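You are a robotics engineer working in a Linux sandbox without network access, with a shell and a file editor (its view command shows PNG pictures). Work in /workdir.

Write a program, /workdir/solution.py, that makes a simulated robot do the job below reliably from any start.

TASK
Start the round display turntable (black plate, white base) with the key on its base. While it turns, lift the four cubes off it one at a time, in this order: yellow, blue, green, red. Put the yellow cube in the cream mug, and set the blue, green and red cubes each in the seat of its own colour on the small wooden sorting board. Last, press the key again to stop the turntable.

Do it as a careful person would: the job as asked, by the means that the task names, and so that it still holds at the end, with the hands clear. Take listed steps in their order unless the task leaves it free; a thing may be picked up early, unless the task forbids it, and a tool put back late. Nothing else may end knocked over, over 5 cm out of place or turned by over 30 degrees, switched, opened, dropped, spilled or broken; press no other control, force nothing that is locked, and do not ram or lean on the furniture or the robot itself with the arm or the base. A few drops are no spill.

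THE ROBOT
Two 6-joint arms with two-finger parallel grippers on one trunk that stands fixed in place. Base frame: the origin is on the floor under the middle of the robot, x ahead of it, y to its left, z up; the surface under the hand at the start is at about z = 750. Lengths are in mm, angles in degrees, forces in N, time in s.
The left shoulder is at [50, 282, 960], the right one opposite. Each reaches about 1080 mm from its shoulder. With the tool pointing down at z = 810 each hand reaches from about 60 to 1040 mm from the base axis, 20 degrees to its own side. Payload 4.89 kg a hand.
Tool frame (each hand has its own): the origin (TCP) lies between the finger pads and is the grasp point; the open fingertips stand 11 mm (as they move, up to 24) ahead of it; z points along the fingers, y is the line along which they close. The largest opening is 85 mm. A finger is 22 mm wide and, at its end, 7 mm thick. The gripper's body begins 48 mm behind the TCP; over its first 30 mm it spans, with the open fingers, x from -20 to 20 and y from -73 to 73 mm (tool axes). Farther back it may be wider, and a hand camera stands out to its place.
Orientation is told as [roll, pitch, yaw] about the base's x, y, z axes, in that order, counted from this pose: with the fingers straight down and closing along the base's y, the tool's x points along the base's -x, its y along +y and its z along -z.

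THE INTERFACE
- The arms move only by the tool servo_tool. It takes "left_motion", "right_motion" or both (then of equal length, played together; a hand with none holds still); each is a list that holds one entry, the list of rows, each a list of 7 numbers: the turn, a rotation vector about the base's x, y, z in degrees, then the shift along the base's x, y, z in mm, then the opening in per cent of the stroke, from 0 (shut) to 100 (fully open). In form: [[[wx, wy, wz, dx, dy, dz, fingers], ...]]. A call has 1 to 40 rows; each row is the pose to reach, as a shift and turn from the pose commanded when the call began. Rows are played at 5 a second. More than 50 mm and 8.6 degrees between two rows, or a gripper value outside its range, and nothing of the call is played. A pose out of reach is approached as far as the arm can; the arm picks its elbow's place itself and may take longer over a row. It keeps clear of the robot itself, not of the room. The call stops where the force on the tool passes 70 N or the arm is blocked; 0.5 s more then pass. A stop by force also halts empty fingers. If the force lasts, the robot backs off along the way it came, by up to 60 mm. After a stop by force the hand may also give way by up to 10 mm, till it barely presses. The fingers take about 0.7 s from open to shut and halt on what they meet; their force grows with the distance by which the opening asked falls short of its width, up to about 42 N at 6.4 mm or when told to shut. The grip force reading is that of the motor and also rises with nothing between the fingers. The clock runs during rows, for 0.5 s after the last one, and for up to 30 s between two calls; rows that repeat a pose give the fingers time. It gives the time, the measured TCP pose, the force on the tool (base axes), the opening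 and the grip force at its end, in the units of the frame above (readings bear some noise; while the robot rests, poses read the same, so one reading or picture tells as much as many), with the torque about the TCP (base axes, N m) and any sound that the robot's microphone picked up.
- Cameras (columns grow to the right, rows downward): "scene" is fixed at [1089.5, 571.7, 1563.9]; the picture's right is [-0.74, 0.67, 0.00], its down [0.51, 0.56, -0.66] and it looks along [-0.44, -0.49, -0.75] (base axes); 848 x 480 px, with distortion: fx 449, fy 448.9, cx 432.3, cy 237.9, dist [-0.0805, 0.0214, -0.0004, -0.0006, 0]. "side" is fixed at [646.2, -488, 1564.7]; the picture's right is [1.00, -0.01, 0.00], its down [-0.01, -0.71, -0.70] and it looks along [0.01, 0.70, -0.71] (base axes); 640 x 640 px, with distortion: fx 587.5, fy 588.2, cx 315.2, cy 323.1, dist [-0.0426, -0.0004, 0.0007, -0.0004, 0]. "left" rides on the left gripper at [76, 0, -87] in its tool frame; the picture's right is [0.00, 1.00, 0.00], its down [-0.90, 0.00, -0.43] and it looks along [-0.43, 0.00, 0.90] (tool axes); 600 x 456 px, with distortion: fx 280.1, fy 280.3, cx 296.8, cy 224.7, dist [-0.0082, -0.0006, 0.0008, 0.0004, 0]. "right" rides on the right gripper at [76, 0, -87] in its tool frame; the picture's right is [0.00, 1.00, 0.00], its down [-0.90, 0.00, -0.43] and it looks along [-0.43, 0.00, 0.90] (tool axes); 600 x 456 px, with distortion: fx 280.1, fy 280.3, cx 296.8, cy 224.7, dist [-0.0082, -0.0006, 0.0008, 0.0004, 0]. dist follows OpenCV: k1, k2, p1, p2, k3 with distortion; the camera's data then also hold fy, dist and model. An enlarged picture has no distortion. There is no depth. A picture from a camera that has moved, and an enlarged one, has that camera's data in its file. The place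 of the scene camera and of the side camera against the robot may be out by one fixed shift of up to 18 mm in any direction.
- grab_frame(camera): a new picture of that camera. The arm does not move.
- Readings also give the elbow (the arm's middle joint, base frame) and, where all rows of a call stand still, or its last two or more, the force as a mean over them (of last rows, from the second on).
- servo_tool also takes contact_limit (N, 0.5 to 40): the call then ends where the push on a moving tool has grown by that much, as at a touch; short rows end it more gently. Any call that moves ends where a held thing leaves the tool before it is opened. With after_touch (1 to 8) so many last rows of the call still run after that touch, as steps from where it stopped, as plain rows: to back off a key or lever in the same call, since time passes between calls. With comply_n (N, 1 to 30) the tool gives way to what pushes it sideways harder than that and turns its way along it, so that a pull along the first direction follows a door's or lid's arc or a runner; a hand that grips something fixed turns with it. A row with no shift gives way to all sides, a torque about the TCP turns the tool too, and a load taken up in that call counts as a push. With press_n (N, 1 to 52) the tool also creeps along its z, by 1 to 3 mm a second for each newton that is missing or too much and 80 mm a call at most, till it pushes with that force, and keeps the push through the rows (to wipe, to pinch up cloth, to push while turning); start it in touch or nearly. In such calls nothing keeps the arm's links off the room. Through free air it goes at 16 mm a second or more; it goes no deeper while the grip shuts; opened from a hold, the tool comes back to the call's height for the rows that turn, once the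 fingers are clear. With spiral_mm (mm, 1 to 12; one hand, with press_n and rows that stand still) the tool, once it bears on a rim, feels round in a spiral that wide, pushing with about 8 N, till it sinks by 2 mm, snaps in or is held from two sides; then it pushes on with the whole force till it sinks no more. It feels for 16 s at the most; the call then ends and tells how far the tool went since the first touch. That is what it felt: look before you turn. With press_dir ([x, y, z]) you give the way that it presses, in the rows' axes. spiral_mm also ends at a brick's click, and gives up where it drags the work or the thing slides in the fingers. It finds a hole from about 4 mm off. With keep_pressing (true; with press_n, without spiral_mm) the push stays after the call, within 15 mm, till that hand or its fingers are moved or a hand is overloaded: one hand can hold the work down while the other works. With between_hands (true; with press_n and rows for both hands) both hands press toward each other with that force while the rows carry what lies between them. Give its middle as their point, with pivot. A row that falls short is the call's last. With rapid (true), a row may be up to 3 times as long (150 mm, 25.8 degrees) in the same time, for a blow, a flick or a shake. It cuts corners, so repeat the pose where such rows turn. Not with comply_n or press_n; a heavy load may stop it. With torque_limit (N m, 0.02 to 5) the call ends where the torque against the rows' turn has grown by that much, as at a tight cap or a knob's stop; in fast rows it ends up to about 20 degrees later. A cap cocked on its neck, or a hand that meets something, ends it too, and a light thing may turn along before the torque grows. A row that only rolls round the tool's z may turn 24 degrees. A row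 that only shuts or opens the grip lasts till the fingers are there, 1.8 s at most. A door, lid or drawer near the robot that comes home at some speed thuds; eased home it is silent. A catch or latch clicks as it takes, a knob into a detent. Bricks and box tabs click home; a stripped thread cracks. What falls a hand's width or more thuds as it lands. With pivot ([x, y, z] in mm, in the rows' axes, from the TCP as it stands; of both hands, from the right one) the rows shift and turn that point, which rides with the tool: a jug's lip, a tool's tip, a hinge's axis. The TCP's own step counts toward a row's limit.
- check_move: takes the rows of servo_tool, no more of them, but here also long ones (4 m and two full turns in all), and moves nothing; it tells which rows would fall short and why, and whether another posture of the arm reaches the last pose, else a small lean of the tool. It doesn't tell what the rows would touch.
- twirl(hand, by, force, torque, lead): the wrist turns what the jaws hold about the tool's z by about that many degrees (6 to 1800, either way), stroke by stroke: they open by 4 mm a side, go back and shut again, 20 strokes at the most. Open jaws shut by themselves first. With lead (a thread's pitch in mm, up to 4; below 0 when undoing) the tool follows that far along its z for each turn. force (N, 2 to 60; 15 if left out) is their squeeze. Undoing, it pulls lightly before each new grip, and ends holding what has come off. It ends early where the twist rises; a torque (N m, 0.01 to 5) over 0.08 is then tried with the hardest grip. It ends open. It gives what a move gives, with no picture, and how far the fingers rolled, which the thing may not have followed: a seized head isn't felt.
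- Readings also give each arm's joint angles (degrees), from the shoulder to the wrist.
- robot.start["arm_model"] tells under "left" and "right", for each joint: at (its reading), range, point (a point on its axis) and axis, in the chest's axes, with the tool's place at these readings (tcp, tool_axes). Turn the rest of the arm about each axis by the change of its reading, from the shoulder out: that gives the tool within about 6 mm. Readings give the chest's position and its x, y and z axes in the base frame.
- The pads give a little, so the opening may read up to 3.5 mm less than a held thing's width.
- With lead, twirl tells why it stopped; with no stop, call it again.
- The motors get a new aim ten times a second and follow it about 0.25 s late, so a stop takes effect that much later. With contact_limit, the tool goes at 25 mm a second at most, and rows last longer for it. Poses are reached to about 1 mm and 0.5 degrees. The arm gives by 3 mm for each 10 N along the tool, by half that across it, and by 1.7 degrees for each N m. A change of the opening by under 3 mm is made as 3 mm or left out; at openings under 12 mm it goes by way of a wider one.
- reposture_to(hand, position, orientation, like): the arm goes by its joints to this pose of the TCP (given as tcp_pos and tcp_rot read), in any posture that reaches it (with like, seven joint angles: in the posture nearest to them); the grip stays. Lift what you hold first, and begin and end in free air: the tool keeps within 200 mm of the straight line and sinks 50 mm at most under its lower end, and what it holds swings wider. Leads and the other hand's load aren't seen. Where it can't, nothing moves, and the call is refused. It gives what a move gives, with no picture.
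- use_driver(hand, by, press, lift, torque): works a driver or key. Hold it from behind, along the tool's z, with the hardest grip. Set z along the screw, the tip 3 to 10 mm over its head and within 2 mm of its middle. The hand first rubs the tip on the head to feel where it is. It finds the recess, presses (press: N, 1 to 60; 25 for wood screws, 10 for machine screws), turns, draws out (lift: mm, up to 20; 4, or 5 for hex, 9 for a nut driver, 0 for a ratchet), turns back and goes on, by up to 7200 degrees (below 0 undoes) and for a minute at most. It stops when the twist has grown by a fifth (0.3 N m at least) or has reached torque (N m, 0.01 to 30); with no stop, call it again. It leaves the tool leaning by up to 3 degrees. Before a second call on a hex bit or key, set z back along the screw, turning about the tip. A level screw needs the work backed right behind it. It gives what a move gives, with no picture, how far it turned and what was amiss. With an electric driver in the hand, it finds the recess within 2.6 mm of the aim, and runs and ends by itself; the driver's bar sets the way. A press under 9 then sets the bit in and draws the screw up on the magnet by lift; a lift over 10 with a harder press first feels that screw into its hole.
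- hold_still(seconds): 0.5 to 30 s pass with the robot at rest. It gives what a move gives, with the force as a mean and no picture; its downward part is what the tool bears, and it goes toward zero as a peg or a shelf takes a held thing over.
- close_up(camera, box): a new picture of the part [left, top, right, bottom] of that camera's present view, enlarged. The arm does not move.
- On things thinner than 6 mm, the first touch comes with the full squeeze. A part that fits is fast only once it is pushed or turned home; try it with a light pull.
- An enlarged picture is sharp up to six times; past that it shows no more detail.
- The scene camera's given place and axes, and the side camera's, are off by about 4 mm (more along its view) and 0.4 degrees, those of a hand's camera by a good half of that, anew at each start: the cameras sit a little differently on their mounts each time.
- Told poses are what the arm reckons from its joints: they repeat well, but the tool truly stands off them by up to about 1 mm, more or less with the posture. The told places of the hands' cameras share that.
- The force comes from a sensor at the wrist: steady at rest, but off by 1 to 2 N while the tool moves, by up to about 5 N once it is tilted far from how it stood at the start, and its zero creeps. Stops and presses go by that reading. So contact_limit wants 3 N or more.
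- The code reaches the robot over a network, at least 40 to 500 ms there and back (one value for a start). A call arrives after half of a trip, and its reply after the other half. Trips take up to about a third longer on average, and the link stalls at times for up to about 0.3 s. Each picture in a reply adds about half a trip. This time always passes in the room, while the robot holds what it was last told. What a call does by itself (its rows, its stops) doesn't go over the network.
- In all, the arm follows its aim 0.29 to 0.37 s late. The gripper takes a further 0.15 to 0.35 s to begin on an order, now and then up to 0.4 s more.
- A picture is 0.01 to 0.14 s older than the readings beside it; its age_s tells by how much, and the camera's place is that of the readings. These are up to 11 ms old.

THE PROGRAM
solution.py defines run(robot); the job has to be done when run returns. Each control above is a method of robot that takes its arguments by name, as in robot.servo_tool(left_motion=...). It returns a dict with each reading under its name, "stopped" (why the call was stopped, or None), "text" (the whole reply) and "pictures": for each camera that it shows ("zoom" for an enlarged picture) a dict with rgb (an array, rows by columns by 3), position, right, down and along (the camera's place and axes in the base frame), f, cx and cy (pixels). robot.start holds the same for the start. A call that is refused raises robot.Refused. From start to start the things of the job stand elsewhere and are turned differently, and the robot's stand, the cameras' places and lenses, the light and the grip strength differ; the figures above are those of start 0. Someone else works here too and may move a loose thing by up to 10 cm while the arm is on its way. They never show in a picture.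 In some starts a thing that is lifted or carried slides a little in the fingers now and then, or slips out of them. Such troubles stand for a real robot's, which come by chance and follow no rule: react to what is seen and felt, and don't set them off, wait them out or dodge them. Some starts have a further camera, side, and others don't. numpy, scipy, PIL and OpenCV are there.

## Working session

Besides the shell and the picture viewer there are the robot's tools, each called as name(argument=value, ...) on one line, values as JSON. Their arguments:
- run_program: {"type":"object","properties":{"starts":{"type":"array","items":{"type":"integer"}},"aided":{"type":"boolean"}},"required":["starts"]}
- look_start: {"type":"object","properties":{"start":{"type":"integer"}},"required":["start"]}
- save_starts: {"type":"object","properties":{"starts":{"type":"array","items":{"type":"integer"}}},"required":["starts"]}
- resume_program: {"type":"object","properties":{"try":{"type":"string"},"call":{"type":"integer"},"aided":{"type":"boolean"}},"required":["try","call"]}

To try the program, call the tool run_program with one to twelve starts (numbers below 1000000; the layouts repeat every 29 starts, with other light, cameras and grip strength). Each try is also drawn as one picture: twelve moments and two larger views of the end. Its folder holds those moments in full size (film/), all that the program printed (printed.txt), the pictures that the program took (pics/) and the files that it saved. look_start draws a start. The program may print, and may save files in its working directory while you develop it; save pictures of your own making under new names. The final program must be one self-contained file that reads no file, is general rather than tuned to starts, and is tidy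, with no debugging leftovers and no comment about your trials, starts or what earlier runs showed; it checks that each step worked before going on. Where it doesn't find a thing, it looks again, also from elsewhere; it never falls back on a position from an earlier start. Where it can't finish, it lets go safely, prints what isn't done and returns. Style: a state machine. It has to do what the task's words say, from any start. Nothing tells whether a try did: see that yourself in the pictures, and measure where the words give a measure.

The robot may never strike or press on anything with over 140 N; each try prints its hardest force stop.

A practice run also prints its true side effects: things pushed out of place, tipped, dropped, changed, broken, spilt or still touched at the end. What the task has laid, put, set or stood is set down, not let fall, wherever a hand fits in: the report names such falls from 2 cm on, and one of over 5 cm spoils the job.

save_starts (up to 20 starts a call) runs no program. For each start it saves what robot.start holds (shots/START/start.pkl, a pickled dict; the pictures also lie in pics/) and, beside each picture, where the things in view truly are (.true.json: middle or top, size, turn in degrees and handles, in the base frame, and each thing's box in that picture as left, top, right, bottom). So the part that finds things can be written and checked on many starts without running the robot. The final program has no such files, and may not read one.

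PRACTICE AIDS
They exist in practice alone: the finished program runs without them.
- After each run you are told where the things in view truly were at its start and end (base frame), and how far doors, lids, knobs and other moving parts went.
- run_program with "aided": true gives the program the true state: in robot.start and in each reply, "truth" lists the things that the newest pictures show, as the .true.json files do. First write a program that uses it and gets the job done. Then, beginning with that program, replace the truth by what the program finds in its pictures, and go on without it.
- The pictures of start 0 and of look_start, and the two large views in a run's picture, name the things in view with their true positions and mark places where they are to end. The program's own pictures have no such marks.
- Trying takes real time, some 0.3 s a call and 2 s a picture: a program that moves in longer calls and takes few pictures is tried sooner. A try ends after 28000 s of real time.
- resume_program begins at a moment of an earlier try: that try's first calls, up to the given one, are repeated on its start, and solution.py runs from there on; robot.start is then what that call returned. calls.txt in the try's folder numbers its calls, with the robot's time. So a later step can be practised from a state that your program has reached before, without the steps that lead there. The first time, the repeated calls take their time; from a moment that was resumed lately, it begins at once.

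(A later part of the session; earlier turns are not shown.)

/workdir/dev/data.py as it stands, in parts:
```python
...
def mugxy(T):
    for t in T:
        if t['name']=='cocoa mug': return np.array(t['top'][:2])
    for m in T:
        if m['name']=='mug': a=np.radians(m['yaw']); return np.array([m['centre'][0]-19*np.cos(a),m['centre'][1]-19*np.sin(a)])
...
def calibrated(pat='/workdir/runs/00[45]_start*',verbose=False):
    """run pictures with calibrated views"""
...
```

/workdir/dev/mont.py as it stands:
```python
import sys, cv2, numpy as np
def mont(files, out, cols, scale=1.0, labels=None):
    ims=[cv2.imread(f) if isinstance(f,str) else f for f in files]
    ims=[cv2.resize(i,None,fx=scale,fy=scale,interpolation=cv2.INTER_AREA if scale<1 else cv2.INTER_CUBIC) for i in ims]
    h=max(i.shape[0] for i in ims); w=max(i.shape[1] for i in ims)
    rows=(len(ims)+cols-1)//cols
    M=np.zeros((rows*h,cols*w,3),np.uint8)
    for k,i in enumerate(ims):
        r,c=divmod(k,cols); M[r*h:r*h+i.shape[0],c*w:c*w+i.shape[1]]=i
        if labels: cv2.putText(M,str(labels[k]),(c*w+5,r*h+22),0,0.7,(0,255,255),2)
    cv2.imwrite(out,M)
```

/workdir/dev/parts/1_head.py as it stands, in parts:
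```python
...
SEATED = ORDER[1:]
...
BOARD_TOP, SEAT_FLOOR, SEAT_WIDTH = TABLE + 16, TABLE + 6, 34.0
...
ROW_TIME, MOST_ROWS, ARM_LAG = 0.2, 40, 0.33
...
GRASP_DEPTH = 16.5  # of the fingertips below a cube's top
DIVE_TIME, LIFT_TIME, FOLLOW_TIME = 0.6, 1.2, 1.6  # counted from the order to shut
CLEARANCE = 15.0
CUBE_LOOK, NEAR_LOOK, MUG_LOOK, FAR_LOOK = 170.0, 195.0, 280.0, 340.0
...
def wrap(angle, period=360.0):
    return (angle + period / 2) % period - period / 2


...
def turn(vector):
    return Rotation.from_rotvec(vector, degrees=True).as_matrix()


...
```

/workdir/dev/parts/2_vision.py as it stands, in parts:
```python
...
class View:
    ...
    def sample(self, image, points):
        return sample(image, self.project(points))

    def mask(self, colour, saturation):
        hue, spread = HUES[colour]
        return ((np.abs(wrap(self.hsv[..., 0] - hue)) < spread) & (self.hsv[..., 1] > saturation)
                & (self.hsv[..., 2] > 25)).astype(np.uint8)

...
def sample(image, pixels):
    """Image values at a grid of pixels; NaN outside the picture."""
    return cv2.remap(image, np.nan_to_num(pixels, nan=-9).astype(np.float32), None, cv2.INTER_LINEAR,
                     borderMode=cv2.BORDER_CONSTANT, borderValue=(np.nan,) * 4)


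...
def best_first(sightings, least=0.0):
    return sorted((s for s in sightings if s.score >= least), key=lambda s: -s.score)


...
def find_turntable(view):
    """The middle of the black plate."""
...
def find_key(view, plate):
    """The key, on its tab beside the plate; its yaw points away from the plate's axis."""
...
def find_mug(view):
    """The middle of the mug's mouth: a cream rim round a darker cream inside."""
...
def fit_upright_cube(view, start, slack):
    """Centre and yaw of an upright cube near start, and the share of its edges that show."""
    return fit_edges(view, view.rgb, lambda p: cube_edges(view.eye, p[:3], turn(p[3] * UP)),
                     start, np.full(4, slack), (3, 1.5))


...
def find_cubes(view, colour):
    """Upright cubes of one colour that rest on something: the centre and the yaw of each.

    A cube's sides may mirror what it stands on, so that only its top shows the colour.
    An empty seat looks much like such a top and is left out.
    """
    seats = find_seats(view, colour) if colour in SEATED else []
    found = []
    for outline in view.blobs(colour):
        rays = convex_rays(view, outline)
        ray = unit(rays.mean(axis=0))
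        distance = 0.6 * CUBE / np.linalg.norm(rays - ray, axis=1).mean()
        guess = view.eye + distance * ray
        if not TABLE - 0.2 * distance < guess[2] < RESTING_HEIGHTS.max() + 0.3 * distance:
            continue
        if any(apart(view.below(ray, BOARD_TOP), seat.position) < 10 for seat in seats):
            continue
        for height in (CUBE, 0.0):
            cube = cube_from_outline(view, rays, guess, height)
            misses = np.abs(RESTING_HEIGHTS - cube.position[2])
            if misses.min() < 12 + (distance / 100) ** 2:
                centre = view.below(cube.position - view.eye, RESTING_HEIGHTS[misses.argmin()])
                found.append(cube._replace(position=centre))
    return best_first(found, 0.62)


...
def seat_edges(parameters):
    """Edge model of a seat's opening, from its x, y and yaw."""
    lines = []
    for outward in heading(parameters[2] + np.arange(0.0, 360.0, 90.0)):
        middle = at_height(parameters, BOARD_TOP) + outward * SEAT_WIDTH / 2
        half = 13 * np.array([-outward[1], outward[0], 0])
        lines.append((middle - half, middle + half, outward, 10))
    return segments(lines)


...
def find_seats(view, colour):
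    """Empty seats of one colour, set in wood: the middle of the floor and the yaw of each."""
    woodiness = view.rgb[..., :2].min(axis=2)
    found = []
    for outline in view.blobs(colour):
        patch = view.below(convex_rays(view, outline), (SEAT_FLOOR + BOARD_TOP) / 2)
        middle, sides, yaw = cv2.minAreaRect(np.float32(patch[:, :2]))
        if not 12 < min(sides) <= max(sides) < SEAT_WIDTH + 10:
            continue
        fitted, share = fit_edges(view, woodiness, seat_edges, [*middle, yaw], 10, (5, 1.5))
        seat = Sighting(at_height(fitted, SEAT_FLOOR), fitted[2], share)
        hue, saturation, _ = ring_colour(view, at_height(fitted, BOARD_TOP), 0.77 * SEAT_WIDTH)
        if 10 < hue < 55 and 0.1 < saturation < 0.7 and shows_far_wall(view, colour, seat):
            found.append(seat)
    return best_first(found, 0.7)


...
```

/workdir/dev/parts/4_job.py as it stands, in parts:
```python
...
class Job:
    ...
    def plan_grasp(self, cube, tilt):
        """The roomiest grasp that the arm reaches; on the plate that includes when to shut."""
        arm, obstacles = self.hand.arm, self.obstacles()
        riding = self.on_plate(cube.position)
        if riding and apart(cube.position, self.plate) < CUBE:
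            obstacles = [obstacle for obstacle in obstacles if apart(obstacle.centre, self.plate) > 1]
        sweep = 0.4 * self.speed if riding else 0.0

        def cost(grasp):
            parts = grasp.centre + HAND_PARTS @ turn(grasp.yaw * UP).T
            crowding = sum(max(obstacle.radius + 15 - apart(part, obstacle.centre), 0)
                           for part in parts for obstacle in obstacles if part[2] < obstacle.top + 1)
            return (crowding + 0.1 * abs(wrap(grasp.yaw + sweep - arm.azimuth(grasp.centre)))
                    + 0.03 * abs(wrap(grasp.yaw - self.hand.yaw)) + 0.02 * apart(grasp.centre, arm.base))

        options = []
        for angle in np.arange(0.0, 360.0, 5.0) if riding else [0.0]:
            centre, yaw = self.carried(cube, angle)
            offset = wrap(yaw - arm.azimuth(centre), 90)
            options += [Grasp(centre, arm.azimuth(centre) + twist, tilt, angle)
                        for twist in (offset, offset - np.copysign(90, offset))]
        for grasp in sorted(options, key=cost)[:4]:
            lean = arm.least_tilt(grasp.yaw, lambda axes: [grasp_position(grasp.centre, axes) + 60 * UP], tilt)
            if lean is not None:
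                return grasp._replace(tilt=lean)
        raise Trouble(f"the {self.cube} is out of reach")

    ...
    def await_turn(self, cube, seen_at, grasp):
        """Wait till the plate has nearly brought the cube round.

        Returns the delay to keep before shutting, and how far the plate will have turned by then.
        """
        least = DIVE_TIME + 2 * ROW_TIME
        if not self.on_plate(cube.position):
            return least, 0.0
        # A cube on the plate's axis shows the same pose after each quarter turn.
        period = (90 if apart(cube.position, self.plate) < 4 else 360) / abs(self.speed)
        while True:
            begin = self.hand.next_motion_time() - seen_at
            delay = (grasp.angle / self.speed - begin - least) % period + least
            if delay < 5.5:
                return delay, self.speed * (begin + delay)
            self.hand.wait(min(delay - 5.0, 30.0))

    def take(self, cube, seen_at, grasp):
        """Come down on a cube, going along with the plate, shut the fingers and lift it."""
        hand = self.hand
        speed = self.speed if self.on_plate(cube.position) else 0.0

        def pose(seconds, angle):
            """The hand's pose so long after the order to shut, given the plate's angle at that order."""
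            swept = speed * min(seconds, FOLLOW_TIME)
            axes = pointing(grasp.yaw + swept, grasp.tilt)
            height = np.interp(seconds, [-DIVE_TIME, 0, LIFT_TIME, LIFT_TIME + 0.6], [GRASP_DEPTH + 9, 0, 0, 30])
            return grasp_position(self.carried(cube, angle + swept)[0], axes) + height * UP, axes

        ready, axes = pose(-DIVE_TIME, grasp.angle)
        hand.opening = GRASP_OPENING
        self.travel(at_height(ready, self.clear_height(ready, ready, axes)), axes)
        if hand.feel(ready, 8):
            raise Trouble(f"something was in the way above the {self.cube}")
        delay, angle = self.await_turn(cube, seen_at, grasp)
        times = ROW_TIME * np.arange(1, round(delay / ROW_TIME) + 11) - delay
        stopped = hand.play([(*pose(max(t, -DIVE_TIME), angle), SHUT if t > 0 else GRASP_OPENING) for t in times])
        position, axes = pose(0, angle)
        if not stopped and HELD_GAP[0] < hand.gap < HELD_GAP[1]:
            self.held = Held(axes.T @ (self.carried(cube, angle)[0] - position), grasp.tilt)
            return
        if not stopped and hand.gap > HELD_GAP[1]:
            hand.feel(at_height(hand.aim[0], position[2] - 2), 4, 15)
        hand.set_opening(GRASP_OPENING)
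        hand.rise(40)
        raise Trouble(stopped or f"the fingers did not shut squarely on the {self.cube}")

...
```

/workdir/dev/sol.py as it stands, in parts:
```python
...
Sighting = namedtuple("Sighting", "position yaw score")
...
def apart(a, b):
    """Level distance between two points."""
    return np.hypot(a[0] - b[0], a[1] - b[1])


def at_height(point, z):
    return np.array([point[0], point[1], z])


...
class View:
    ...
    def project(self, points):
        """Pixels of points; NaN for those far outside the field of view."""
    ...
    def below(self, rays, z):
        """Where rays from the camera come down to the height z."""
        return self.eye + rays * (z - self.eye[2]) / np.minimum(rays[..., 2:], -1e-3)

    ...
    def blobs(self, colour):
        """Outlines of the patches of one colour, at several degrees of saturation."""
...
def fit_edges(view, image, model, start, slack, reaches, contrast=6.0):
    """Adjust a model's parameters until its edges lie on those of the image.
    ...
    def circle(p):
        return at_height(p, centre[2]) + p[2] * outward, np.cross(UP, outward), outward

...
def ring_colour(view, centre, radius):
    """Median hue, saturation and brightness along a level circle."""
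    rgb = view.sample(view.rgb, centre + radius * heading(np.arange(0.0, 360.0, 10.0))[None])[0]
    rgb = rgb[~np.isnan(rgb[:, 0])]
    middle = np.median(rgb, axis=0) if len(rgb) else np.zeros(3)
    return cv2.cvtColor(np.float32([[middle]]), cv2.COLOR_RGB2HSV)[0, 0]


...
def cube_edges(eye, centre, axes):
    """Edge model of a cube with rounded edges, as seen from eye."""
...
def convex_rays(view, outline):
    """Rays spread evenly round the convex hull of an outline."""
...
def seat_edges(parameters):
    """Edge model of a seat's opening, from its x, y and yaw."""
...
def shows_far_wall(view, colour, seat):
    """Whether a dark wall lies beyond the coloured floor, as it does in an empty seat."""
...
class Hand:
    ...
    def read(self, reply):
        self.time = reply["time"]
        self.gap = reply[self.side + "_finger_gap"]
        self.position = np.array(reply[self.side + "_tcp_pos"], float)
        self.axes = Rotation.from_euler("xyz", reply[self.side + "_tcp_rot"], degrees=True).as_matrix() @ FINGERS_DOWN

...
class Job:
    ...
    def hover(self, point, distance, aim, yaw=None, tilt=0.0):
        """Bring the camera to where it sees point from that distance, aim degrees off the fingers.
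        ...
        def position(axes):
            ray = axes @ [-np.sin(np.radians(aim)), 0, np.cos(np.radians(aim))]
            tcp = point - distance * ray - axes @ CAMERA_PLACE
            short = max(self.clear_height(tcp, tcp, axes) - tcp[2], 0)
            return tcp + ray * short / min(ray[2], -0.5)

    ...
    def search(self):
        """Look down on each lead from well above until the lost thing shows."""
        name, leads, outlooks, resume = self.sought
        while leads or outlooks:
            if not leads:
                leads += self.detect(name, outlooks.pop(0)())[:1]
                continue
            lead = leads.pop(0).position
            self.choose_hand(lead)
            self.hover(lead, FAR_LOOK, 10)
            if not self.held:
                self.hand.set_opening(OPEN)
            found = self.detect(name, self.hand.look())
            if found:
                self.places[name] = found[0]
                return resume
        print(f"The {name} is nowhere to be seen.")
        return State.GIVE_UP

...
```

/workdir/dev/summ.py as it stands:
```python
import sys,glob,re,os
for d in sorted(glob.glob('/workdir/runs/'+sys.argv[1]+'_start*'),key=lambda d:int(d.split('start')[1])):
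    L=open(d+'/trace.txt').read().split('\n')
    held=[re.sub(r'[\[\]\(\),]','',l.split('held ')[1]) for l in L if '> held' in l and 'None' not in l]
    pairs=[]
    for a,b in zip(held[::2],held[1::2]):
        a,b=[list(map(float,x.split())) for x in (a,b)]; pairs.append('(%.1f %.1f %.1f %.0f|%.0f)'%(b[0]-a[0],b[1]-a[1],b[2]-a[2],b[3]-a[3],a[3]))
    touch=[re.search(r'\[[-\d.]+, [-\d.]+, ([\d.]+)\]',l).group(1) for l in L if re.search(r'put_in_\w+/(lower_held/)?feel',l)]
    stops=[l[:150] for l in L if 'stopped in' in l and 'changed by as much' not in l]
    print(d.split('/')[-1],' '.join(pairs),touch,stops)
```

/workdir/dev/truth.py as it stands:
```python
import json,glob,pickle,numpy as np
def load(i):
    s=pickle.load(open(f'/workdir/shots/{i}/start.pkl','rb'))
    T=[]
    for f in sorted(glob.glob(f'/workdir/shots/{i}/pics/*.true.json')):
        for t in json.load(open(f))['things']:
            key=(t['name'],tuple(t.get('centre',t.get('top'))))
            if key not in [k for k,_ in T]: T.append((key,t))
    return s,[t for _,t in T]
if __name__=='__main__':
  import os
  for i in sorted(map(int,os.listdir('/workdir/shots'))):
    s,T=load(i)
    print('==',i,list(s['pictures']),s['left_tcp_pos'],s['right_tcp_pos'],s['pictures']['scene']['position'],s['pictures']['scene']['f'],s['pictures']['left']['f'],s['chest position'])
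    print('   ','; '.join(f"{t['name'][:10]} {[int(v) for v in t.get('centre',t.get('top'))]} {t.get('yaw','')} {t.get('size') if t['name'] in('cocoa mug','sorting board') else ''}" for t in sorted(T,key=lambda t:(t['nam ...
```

View /tmp/m.png

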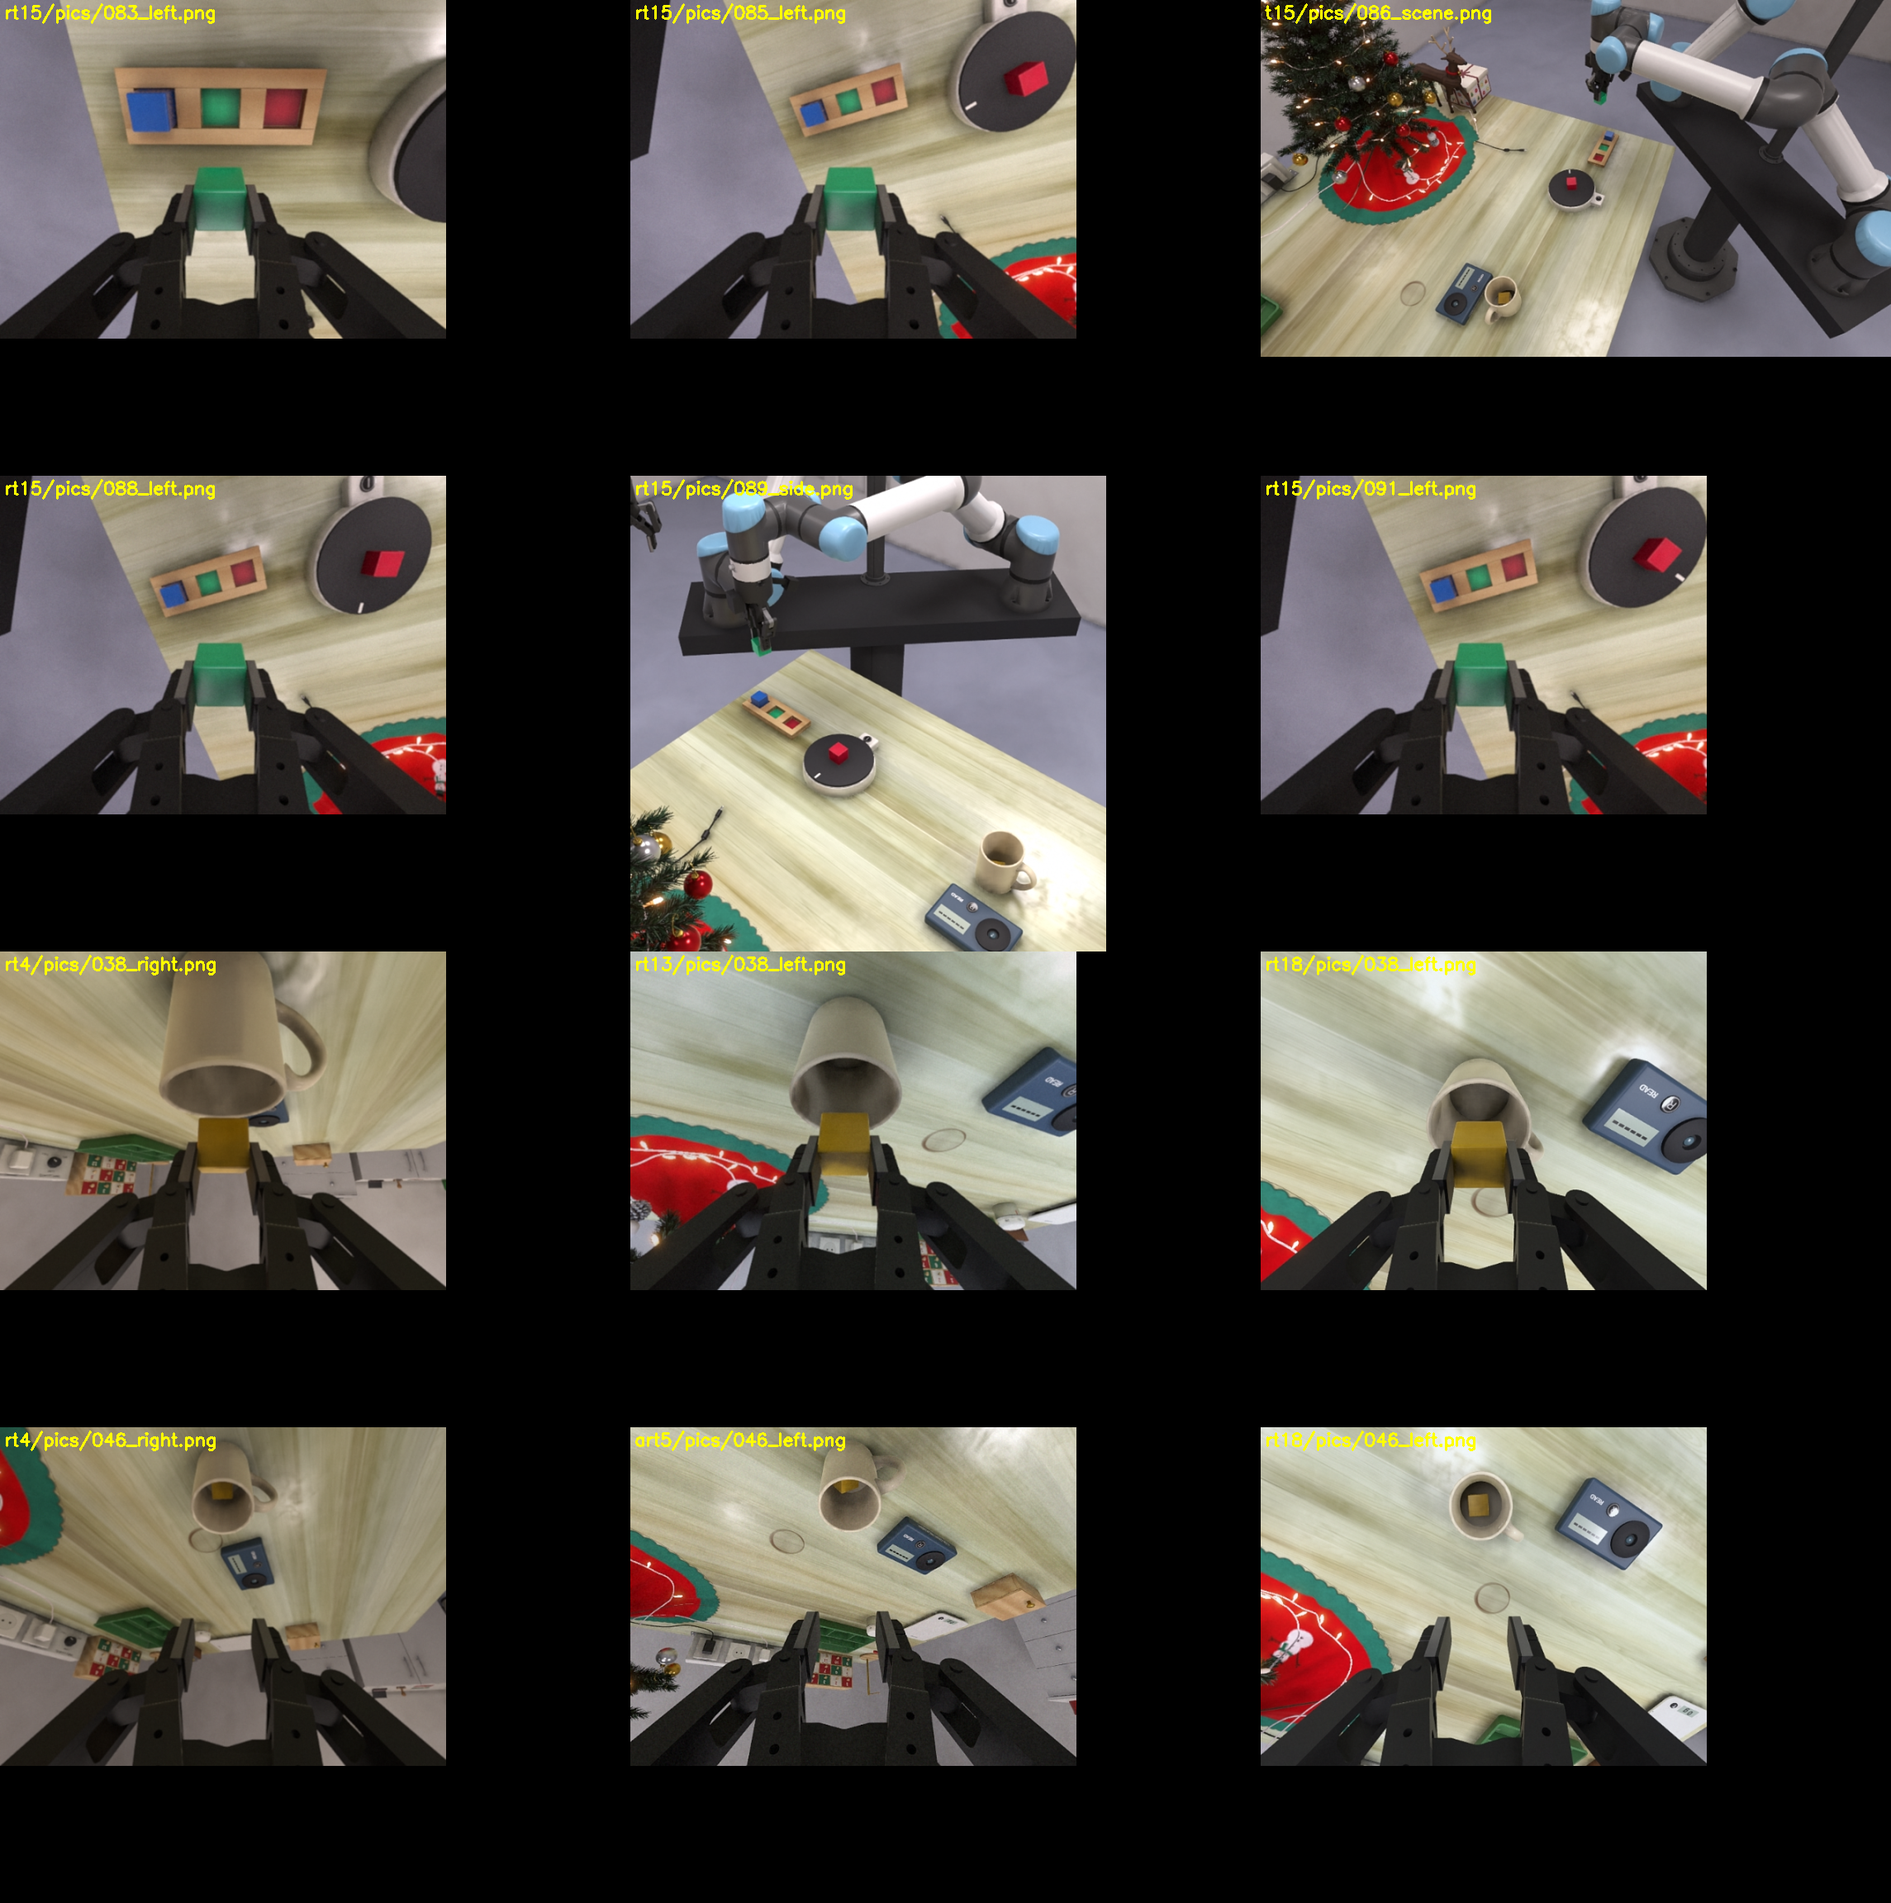

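```bash
cd /workdir/dev; cat > t_seat.py <<'EOF'
import sol,numpy as np,cv2,sys,pickle,os
from data import *
from mont import mont
def cands(view,colour):
    wood=view.rgb[..., :2].min(axis=2)
    for outline in view.blobs(colour):
        patch = view.below(sol.convex_rays(view, outline), 761)
        middle, sides, yaw = cv2.minAreaRect(np.float32(patch[:, :2]))
        if not 12 < min(sides) <= max(sides) < 44: continue
        fitted, share = sol.fit_edges(view, wood, sol.seat_edges, [*middle, yaw], 10, (5, 1.5))
        seat=sol.Sighting(sol.at_height(fitted,756),fitted[2],share)
        yield seat,sol.ring_colour(view, sol.at_height(fitted, 766), 0.77 * 34),sol.shows_far_wall(view,colour,seat),middle,sides
ims=[]
for e in calibrated('/workdir/runs/009_start15'):
    if 'green' in e['tag'] and ('place' in e['tag'] or 'search' in e['tag']):
        v=e['view']; print(e['file'][-14:],e['tag'])
        for s,c,w,m,sd in cands(v,'green'):
            print('   ',s.position.round(1),round(s.yaw,1),round(s.score,2),c.round(2),w,np.round(m,1),np.round(sd,1))
            if sol.apart(s.position,[446,-290])<10 and len(ims)<6:
                px=v.project(sol.seat_edges([*s.position[:2],s.yaw])[0]); c0=px.mean(0).astype(int)-45
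                for img in (v.rgb[...,::-1],np.dstack([v.rgb[...,:2].min(2)]*3)):
                    im=cv2.resize(np.uint8(img[c0[1]:c0[1]+90,c0[0]:c0[0]+90]),None,fx=6,fy=6,interpolation=cv2.INTER_NEAREST)
                    for p in (px-c0+0.5)*6: cv2.circle(im,tuple(p.astype(int)),2,(0,0,255),-1)
                    ims.append(im)
mont(ims,'/tmp/m.png',2,0.8)
EOF
python t_seat.py
```

```text
s/083_left.png place:green
    [ 522.9 -347.   756. ] 58.4 0.25 [138.83   0.42 113.95] False [ 522.4 -347.7] [28.  13.4]
    [ 445.7 -290.2  756. ] 45.1 0.62 [ 29.08   0.44 166.82] True [ 443.8 -292.9] [22.2 24.9]
    [ 445.7 -290.2  756. ] 45.1 0.62 [ 29.09   0.44 166.8 ] True [ 445.1 -289.6] [30.8 29.8]
s/085_left.png search:green
    [ 445.1 -290.5  756. ] 45.4 0.52 [ 29.47   0.43 185.11] False [ 445.2 -289.5] [29.4 28.6]
s/088_left.png search:green
    [ 445.1 -290.4  756. ] 45.1 0.52 [ 29.66   0.43 173.19] False [ 445.8 -293.1] [21.2 18.3]
    [ 445.1 -290.4  756. ] 45.0 0.52 [ 29.64   0.43 173.22] False [ 445.2 -289.6] [29.2 28.8]
s/091_left.png search:green
    [ 445.1 -290.3  756. ] 45.4 0.6 [ 30.4    0.43 180.89] False [ 445.1 -289.3] [29.3 28.6]
s/094_left.png search/sweep_view:green
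    [ 444.4 -288.7  756. ] 44.4 0.5 [ 30.47   0.4  215.91] False [ 445.1 -289.4] [18.7 17.6]
    [ 982.6 -321.8  756. ] 67.5 0.22 [19.03  0.25 33.7 ] False [ 990.6 -333.5] [19.3 32.4]
    [ 444.4 -288.7  756. ] 44.6 0.5 [ 30.4    0.4  216.03] False [ 445.7 -288.9] [20.2 22.9]
s/096_left.png search/sweep_view:green
s/098_left.png search/sweep_view:green
    [ 945.  -360.1  756. ] 48.3 0.2 [10.67  0.19 40.82] False [ 950.7 -365.2] [18.6 33.9]
s/101_left.png search/sweep_view:green
    [ 445.  -289.7  756. ] 44.4 0.98 [ 29.4    0.4  199.99] True [ 445.5 -290. ] [25.1 19.9]
s/103_left.png search:green
    [ 445.3 -290.4  756. ] 45.4 0.7 [ 29.02   0.43 166.26] True [ 445.5 -289.6] [29.3 28.3]
s/105_left.png place:green
    [ 445.4 -290.3  756. ] 44.9 0.7 [ 29.35   0.43 168.11] True [ 446.4 -291.2] [28.5 23.4]
    [ 445.4 -290.3  756. ] 44.9 0.72 [ 29.38   0.43 168.11] True [ 445.2 -289.8] [31.1 27.8]
```

View /tmp/m.png

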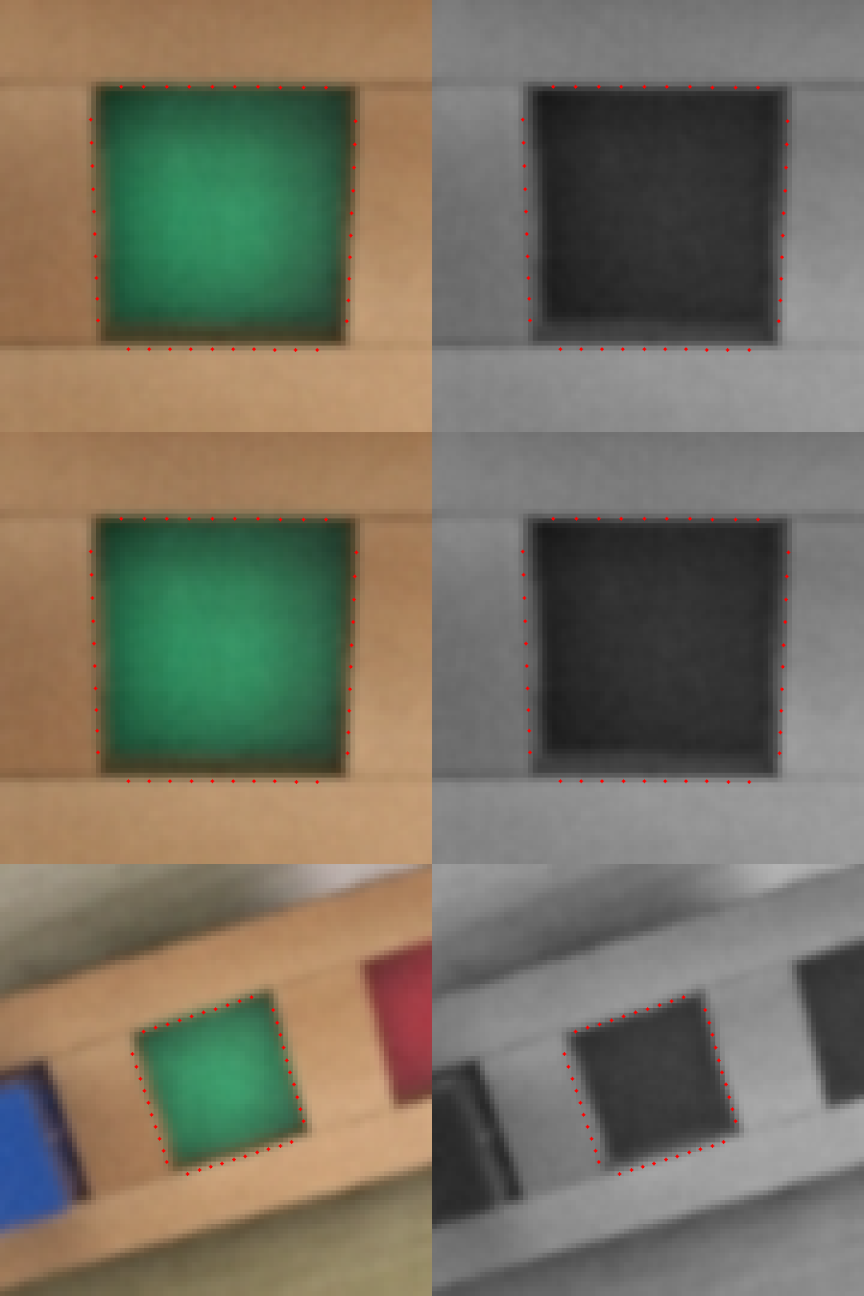

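```bash
cd /workdir/dev; python - <<'EOF'
def sub(f,a,b,n=1):
    s=open(f).read(); assert s.count(a)==1,(f,a,s.count(a)); open(f,'w').write(s.replace(a,b))
H,V,R,J=['parts/'+x for x in('1_head.py','2_vision.py','3_robot.py','4_job.py')]
sub(V,'"""Edge model of a seat\'s opening, from its x, y and yaw."""','"""Edge model of a seat\'s opening, from its x, y, yaw and width."""')
sub(V,"outward * SEAT_WIDTH / 2\n        half","outward * parameters[3] / 2\n        half")
sub(V,"fitted, share = fit_edges(view, woodiness, seat_edges, [*middle, yaw], 10, (5, 1.5))","# Blur makes the opening look narrower than it is.\n        start = [*middle, yaw, SEAT_WIDTH - 0.5]\n        fitted, share = fit_edges(view, woodiness, seat_edges, start, [10, 10, 10, 0.7], (5, 1.5))")
sub(V,"if 10 < hue < 55 and 0.1 < saturation < 0.7 and shows_far_wall(view, colour, seat):","if 10 < hue < 55 and 0.1 < saturation < 0.7 and abs(fitted[3] - SEAT_WIDTH) < 4.5:")
sub(V,'"""Empty seats of one colour, set in wood:','"""Seats of one colour, set in wood:')
sub(V,"    seats = find_seats(view, colour) if colour in SEATED else []\n","    seats = find_seats(view, colour) if colour in SEATED else []\n    seats = [seat for seat in seats if shows_far_wall(view, colour, seat)]\n")
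sub(J,"self.hover(lead, FAR_LOOK, 10)","self.hover(lead, FAR_LOOK, 12, tilt=9)")
EOF
sh build.sh log
cat > t_margin.py <<'EOF'
"""margins of all detectors over logged runs"""
import sol,numpy as np,sys,collections
from data import *
A=collections.defaultdict(list)
def add(k,e,*v): A[k].append((*v,e['file'][14:]))
for e in calibrated('/workdir/runs/'+sys.argv[1]+'_start*'):
    v=e['view']; tag,_,col=e['tag'].partition(':'); T=e['T']
    plate=next(np.array(t['centre']) for t in T if t['name']=='cube')
    if (tag=='place' or tag=='search') and col in sol.SEATED:
        t=next(t for t in T if t['name'].startswith(col+' seat')); f=sol.find_seats(v,col)
        d=(f[0].position-t['top']) if f else np.full(3,99.)
        add('seat '+tag,e,f[0].score if f else 0,*(d@e['tool'][1])[:2],sol.wrap(f[0].yaw-t['yaw'],90) if f else 99)
        for s in f:
            if sol.apart(s.position,t['top'])>10: add('FALSE seat',e,s.score,*s.position)
    if tag=='place' and col=='yellow':
        f=sol.find_mug(v); m=mugxy(T); add('mug place',e,f[0].score if f else 0,*((f[0].position[:2]-m) if f and m is not None else (0,0)))
    if tag=='check' and col=='yellow':
        f=sol.find_mug(v); add('mug check',e,f[0].score if f else 0)
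    if tag=='pick':
        f=sol.find_cubes(v,col); add('cube',e,f[0].score if f else 0,*((f[0].position-plate)[:2] if f else (99,99)))
        f=sol.find_turntable(v); add('plate pick',e,f[0].score if f else 0,*((f[0].position-plate)[:2] if f else (99,99)))
    if 'find_key' in tag:
        f=sol.find_turntable(v); add('plate key',e,f[0].score if f else 0)
        k=sol.find_key(v,f[0].position) if f else []; add('key',e,k[0].score if k else 0)
    if tag=='check' and col in sol.SEATED:
        t=next(t for t in T if t['name'].startswith(col+' seat')); ex=np.r_[np.array(t['top'])+15*sol.UP,t['yaw']]
        fitted,share=sol.fit_upright_cube(v,ex,1.5)
        across = np.linspace(-12, 12, 9)
        top = np.stack(np.meshgrid(across, across, 15), -1)[:, :, 0] @ sol.turn(fitted[3] * sol.UP).T + fitted[:3]
        add('seated share',e,share,*(fitted-ex)[:3]); add('seated colour',e,np.nan_to_num(v.sample(np.float32(v.mask(col, 0.2)), top)).mean())
for k,L in A.items():
    X=np.array([l[:-1] for l in L],float); L.sort()
    print(k,len(L),'score pct',np.percentile(X[:,0],[0,5,25,50]).round(2),'err mean',X[:,1:].mean(0).round(2),'sd',X[:,1:].std(0).round(2),'max',np.abs(X[:,1:]).max(0).round(1),'worst',[l[-1] for l in L[:2]])
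EOF
python t_margin.py '00[789]'; python t_survey.py | grep -c BAD;  python t_survey.py | grep BAD
```

```text
plate key 75 score pct [0.67 0.75 0.77 0.8 ] err mean [] sd [] max [] worst ['008_start10/pics/007_right.png', '008_start10/pics/119_right.png']
key 75 score pct [0.92 0.96 0.99 0.99] err mean [] sd [] max [] worst ['008_start6/pics/007_right.png', '008_start6/pics/004_right.png']
cube 117 score pct [0.65 0.82 0.9  0.94] err mean [ 0.05 -0.31] sd [0.43 0.59] max [1.1 1.8] worst ['008_start1/pics/027_left.png', '009_start22/pics/031_left.png']
plate pick 117 score pct [0.52 0.54 0.81 0.96] err mean [-0.03 -0.31] sd [0.5  0.53] max [1.9 1.4] worst ['008_start5/pics/127_left.png', '008_start5/pics/042_left.png']
mug place 23 score pct [0.83 0.85 0.94 0.96] err mean [-0.26 -0.03] sd [0.58 0.57] max [2.2 1.6] worst ['008_start6/pics/035_right.png', '008_start12/pics/041_right.png']
mug check 23 score pct [0.93 0.94 0.97 0.98] err mean [] sd [] max [] worst ['008_start12/pics/051_right.png', '008_start3/pics/045_right.png']
seat place 70 score pct [0.75 0.86 1.   1.  ] err mean [ 0.01 -0.03 -0.03] sd [0.39 0.33 0.17] max [1.  0.8 0.5] worst ['009_start15/pics/105_left.png', '009_start14/pics/080_left.png']
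seated share 69 score pct [0.61 0.67 0.75 0.8 ] err mean [-0.41 -0.11  0.22] sd [0.48 0.52 0.55] max [1.5 1.5 2.2] worst ['009_start21/pics/107_left.png', '009_start13/pics/106_left.png']
seated colour 69 score pct [0.89 1.   1.   1.  ] err mean [] sd [] max [] worst ['009_start4/pics/067_right.png', '009_start15/pics/112_left.png']
seat search 4 score pct [0.78 0.78 0.79 0.82] err mean [ 0.7  -0.34  0.05] sd [0.15 0.08 0.16] max [0.9 0.5 0.2] worst ['009_start15/pics/085_left.png', '009_start15/pics/088_left.png']
0
```

```bash
cd /workdir/dev; cat > t_view.py <<'EOF'
import sol,numpy as np,cv2,sys
from data import *
from mont import mont
ims=[]
for f in sys.argv[1:]:
    for e in calibrated('/workdir/runs/'+f.split('/')[0]):
        if not e['file'].endswith(f): continue
        v=e['view']; tag,_,col=e['tag'].partition(':')
        if tag=='place':
            s=sol.find_seats(v,col)[0]; pts=sol.seat_edges([*s.position[:2],s.yaw,34])[0]
        else:
            s=sol.find_cubes(v,col)[0]; pts,_,r=sol.cube_edges(v.eye,s.position,sol.turn(s.yaw*sol.UP)); pts=pts[r.any(axis=1)]
        print(f,s); px=v.project(pts); c0=np.maximum(px.mean(0).astype(int)-55,0)
        im=cv2.resize(np.uint8(v.rgb[...,::-1][c0[1]:c0[1]+110,c0[0]:c0[0]+110]),None,fx=5,fy=5,interpolation=cv2.INTER_NEAREST)
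        for p in (px-c0+0.5)*5: cv2.circle(im,tuple(p.astype(int)),2,(255,0,255),-1)
        ims.append(im)
mont(ims,'/tmp/m.png',3,0.8)
EOF
python t_view.py 008_start1/pics/027_left.png 009_start22/pics/031_left.png 009_start15/pics/105_left.png
```

```text
008_start1/pics/027_left.png Sighting(position=array([849.21115152, 141.58977815, 892.        ]), yaw=np.float64(39.2925461231734), score=np.float64(0.6493055555555556))
009_start22/pics/031_left.png Sighting(position=array([ 858.91076763, -151.38779561,  892.        ]), yaw=np.float64(35.01405862488264), score=np.float64(0.7361111111111112))
009_start15/pics/105_left.png Sighting(position=array([ 445.56503655, -289.75251873,  756.        ]), yaw=np.float64(44.94771098758694), score=np.float64(0.75))
```

View /tmp/m.png

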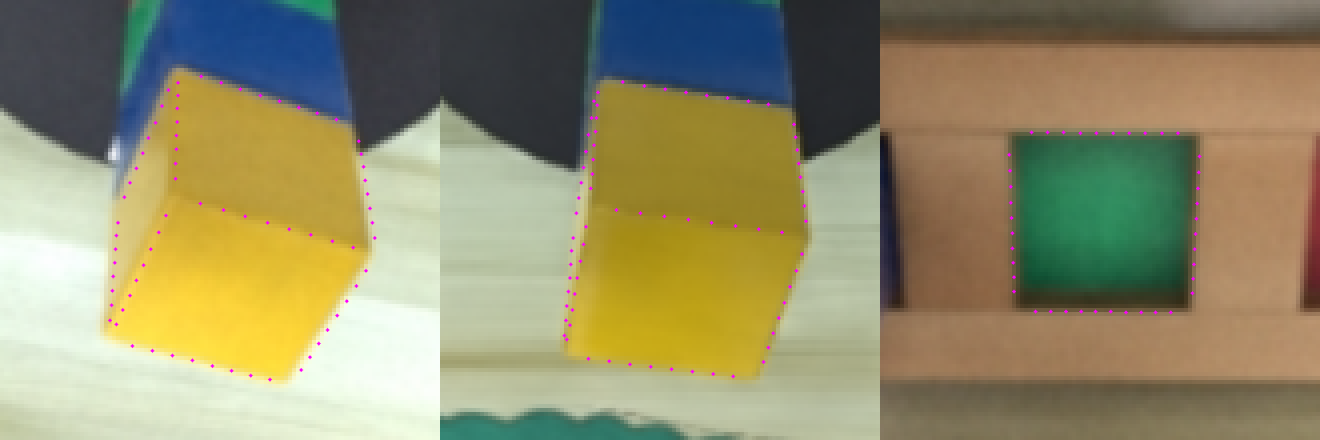

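```bash
cd /workdir/dev; sed -i 's/^DIVE_TIME, LIFT_TIME, FOLLOW_TIME = 0.6, 1.2, 1.6/DIVE_TIME, LIFT_TIME, FOLLOW_TIME = 0.6, 1.8, 2.2/' parts/1_head.py
python - <<'EOF'
def sub(f,a,b,n=1):
    s=open(f).read(); assert s.count(a)==1,(f,a,s.count(a)); open(f,'w').write(s.replace(a,b))
H,V,R,J=['parts/'+x for x in('1_head.py','2_vision.py','3_robot.py','4_job.py')]
sub(J,"round(delay / ROW_TIME) + 11) - delay","round((delay + LIFT_TIME) / ROW_TIME) + 5) - delay")
sub(J,"if delay < 5.5:","if delay < 5.0:")
sub(J,"min(delay - 5.0, 30.0)","min(delay - 4.5, 30.0)")
sub(V,"    return best_first(found, 0.7)\n","    return best_first(found, 0.6)\n")
EOF
sh build.sh log
```

```text
(no output)
```

run_program(starts=[13,17])

```text
start 13: the program ran to its end; ended at 203 s after 100 calls; force stops 0; side effects: none; picture: runs/010_start13/film.png
truly, at the start (base frame, mm): turntable key middle [675.0, 103.0, 772.0], slid to -0.0 (shut 0.0, open 2.0); cube middle [742.0, 35.0, 892.0], turned -135.0 degrees; cocoa mug top [966.0, 37.0, 757.0], turned -18.0 degrees; cube middle [742.0, 35.0, 862.0], turned -135.0 degrees; blue seat of the sorting board top [520.0, -145.0, 756.0], turned -135.0 degrees; cube middle [742.0, 35.0, 832.0], turned -135.0 degrees; green seat of the sorting board top [559.0, -106.0, 756.0], turned -135.0 degrees; cube middle [742.0, 35.0, 802.0], turned -135.0 degrees; red seat of the sorting board top [598.0, -67.0, 756.0], turned -135.0 degrees; barrel plug middle [765.0, -295.0, 755.0], turned 63.0 degrees; ferrite bead middle [820.0, -317.0, 756.0], turned 65.0 degrees; bauble middle [1009.0, -377.0, 1032.0], turned -105.0 degrees; sorting board middle [559.0, -106.0, 758.0], turned -135.0 degrees; turntable plate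 middle [742.0, 35.0, 784.0], turned to 0.0 degrees (shut 0.0, open 360.0); bauble middle [1087.0, -293.0, 1110.0], turned -137.0 degrees; bauble middle [1064.0, -370.0, 1188.0], turned -112.0 degrees
truly, at the end (base frame, mm): turntable key middle [675.0, 103.0, 772.0], slid to -0.0 (shut 0.0, open 2.0); cube middle [963.0, 41.0, 772.0], turned 173.0 degrees; cube middle [520.0, -145.0, 771.0], turned -45.0 degrees; blue seat of the sorting board top [520.0, -145.0, 756.0], turned -135.0 degrees; cube middle [558.0, -106.0, 771.0], turned -46.0 degrees; green seat of the sorting board top [559.0, -106.0, 756.0], turned -135.0 degrees; cube middle [597.0, -67.0, 771.0], turned -45.0 degrees; red seat of the sorting board top [598.0, -67.0, 756.0], turned -135.0 degrees
truly, parts that move: turntable key slides from 0 (shut) to 2 (open) mm: -0 at the start, -0 to -0 on the way, -0 at the end; turntable plate turns from 0 (shut) to 360 (open) degrees: 0 at the start, 0 to 3744.6 on the way, 3744.6 at the end; read key slides from 0 (shut) to 2 (open) mm: -0 at the start, -0 to -0 on the way, -0 at the end
rim [-0.4  0.1  0. ] 0.33
The yellow cube is in the mug.
The blue cube is in the blue seat.
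The green cube is in the green seat.
The red cube is in the red seat.
The job is done.

start 17: the program ran to its end; ended at 198 s after 100 calls; force stops 0; side effects: none; picture: runs/010_start17/film.png
truly, at the start (base frame, mm): turntable key middle [685.0, 22.0, 772.0], slid to -0.0 (shut 0.0, open 2.0); cube middle [753.0, -46.0, 892.0], turned -135.0 degrees; cocoa mug top [1006.0, -27.0, 757.0], turned -48.0 degrees; cube middle [753.0, -46.0, 862.0], turned -135.0 degrees; blue seat of the sorting board top [530.0, -226.0, 756.0], turned -135.0 degrees; cube middle [753.0, -46.0, 832.0], turned -135.0 degrees; green seat of the sorting board top [569.0, -187.0, 756.0], turned -135.0 degrees; cube middle [753.0, -46.0, 802.0], turned -135.0 degrees; red seat of the sorting board top [608.0, -148.0, 756.0], turned -135.0 degrees; sorting board middle [569.0, -187.0, 758.0], turned -135.0 degrees; barrel plug middle [765.0, -437.0, 755.0], turned 63.0 degrees; ferrite bead middle [820.0, -459.0, 756.0], turned 65.0 degrees; turntable plate middle [753.0, -46.0, 784.0], turned to 0.0 degrees (shut 0.0, open 360.0); display turntable middle [742.0, -35.0, 765.0], turned -135.0 degrees
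truly, at the end (base frame, mm): turntable key middle [685.0, 22.0, 772.0], slid to -0.0 (shut 0.0, open 2.0); cube middle [1011.0, -23.0, 772.0], turned 108.0 degrees; cocoa mug top [1005.0, -27.0, 757.0], turned -48.0 degrees; cube middle [529.0, -227.0, 771.0], turned -45.0 degrees; blue seat of the sorting board top [530.0, -226.0, 756.0], turned -135.0 degrees; cube middle [569.0, -188.0, 771.0], turned -45.0 degrees; green seat of the sorting board top [569.0, -187.0, 756.0], turned -135.0 degrees; cube middle [608.0, -149.0, 771.0], turned -45.0 degrees; red seat of the sorting board top [608.0, -148.0, 756.0], turned -135.0 degrees
truly, parts that move: turntable key slides from 0 (shut) to 2 (open) mm: -0 at the start, -0 to -0 on the way, -0 at the end; turntable plate turns from 0 (shut) to 360 (open) degrees: 0 at the start, 0 to 3678.4 on the way, 3678.4 at the end; read key slides from 0 (shut) to 2 (open) mm: -0 at the start, -0 to -0 on the way, -0 at the end
rim [ 0.1 -0.4  0. ] 0.63
The yellow cube is in the mug.
The blue cube is in the blue seat.
The green cube is in the green seat.
The red cube is in the red seat.
The job is done.
```

```bash
cd /workdir/dev; python summ.py 010
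```

```text
010_start13 (-0.3 -0.1 0.9 0|24) (0.0 0.0 0.2 0|0) (-0.8 -0.2 2.8 0|0) (-0.4 0.0 3.0 0|0) ['832.6', '791.9', '794.1', '794.8'] []
010_start17 (-2.7 0.0 2.2 0|33) (-1.6 -0.2 3.4 0|0) (-2.0 -0.1 2.1 0|0) (-1.9 -0.0 2.9 0|0) ['838.6', '794.3', '792.4', '793.9'] []
```

```bash
cd /workdir/dev; sed -i 's/^DIVE_TIME, LIFT_TIME, FOLLOW_TIME = 0.6, 1.8, 2.2.*/DIVE_TIME, LIFT_TIME, FOLLOW_TIME = 1.1, 1.2, 1.6  # counted from the order to shut/' parts/1_head.py
python - <<'EOF'
def sub(f,a,b,n=1):
    s=open(f).read(); assert s.count(a)==1,(f,a,s.count(a)); open(f,'w').write(s.replace(a,b))
H,V,R,J=['parts/'+x for x in('1_head.py','2_vision.py','3_robot.py','4_job.py')]
sub(J,"height = np.interp(seconds, [-DIVE_TIME, 0, LIFT_TIME, LIFT_TIME + 0.6], [GRASP_DEPTH + 9, 0, 0, 30])","moments = -DIVE_TIME, -DIVE_TIME + 0.6, LIFT_TIME, LIFT_TIME + 0.6\n            height = np.interp(seconds, moments, [GRASP_DEPTH + 9, 0, 0, 30])")
sub(J,"if delay < 5.0:","if delay < 5.5:")
sub(J,"min(delay - 4.5, 30.0)","min(delay - 5.0, 30.0)")
sub(J,"sweep = 0.4 * self.speed if riding else 0.0","sweep = 0.25 * self.speed if riding else 0.0")
EOF
sh build.sh log
```

```text
(no output)
```

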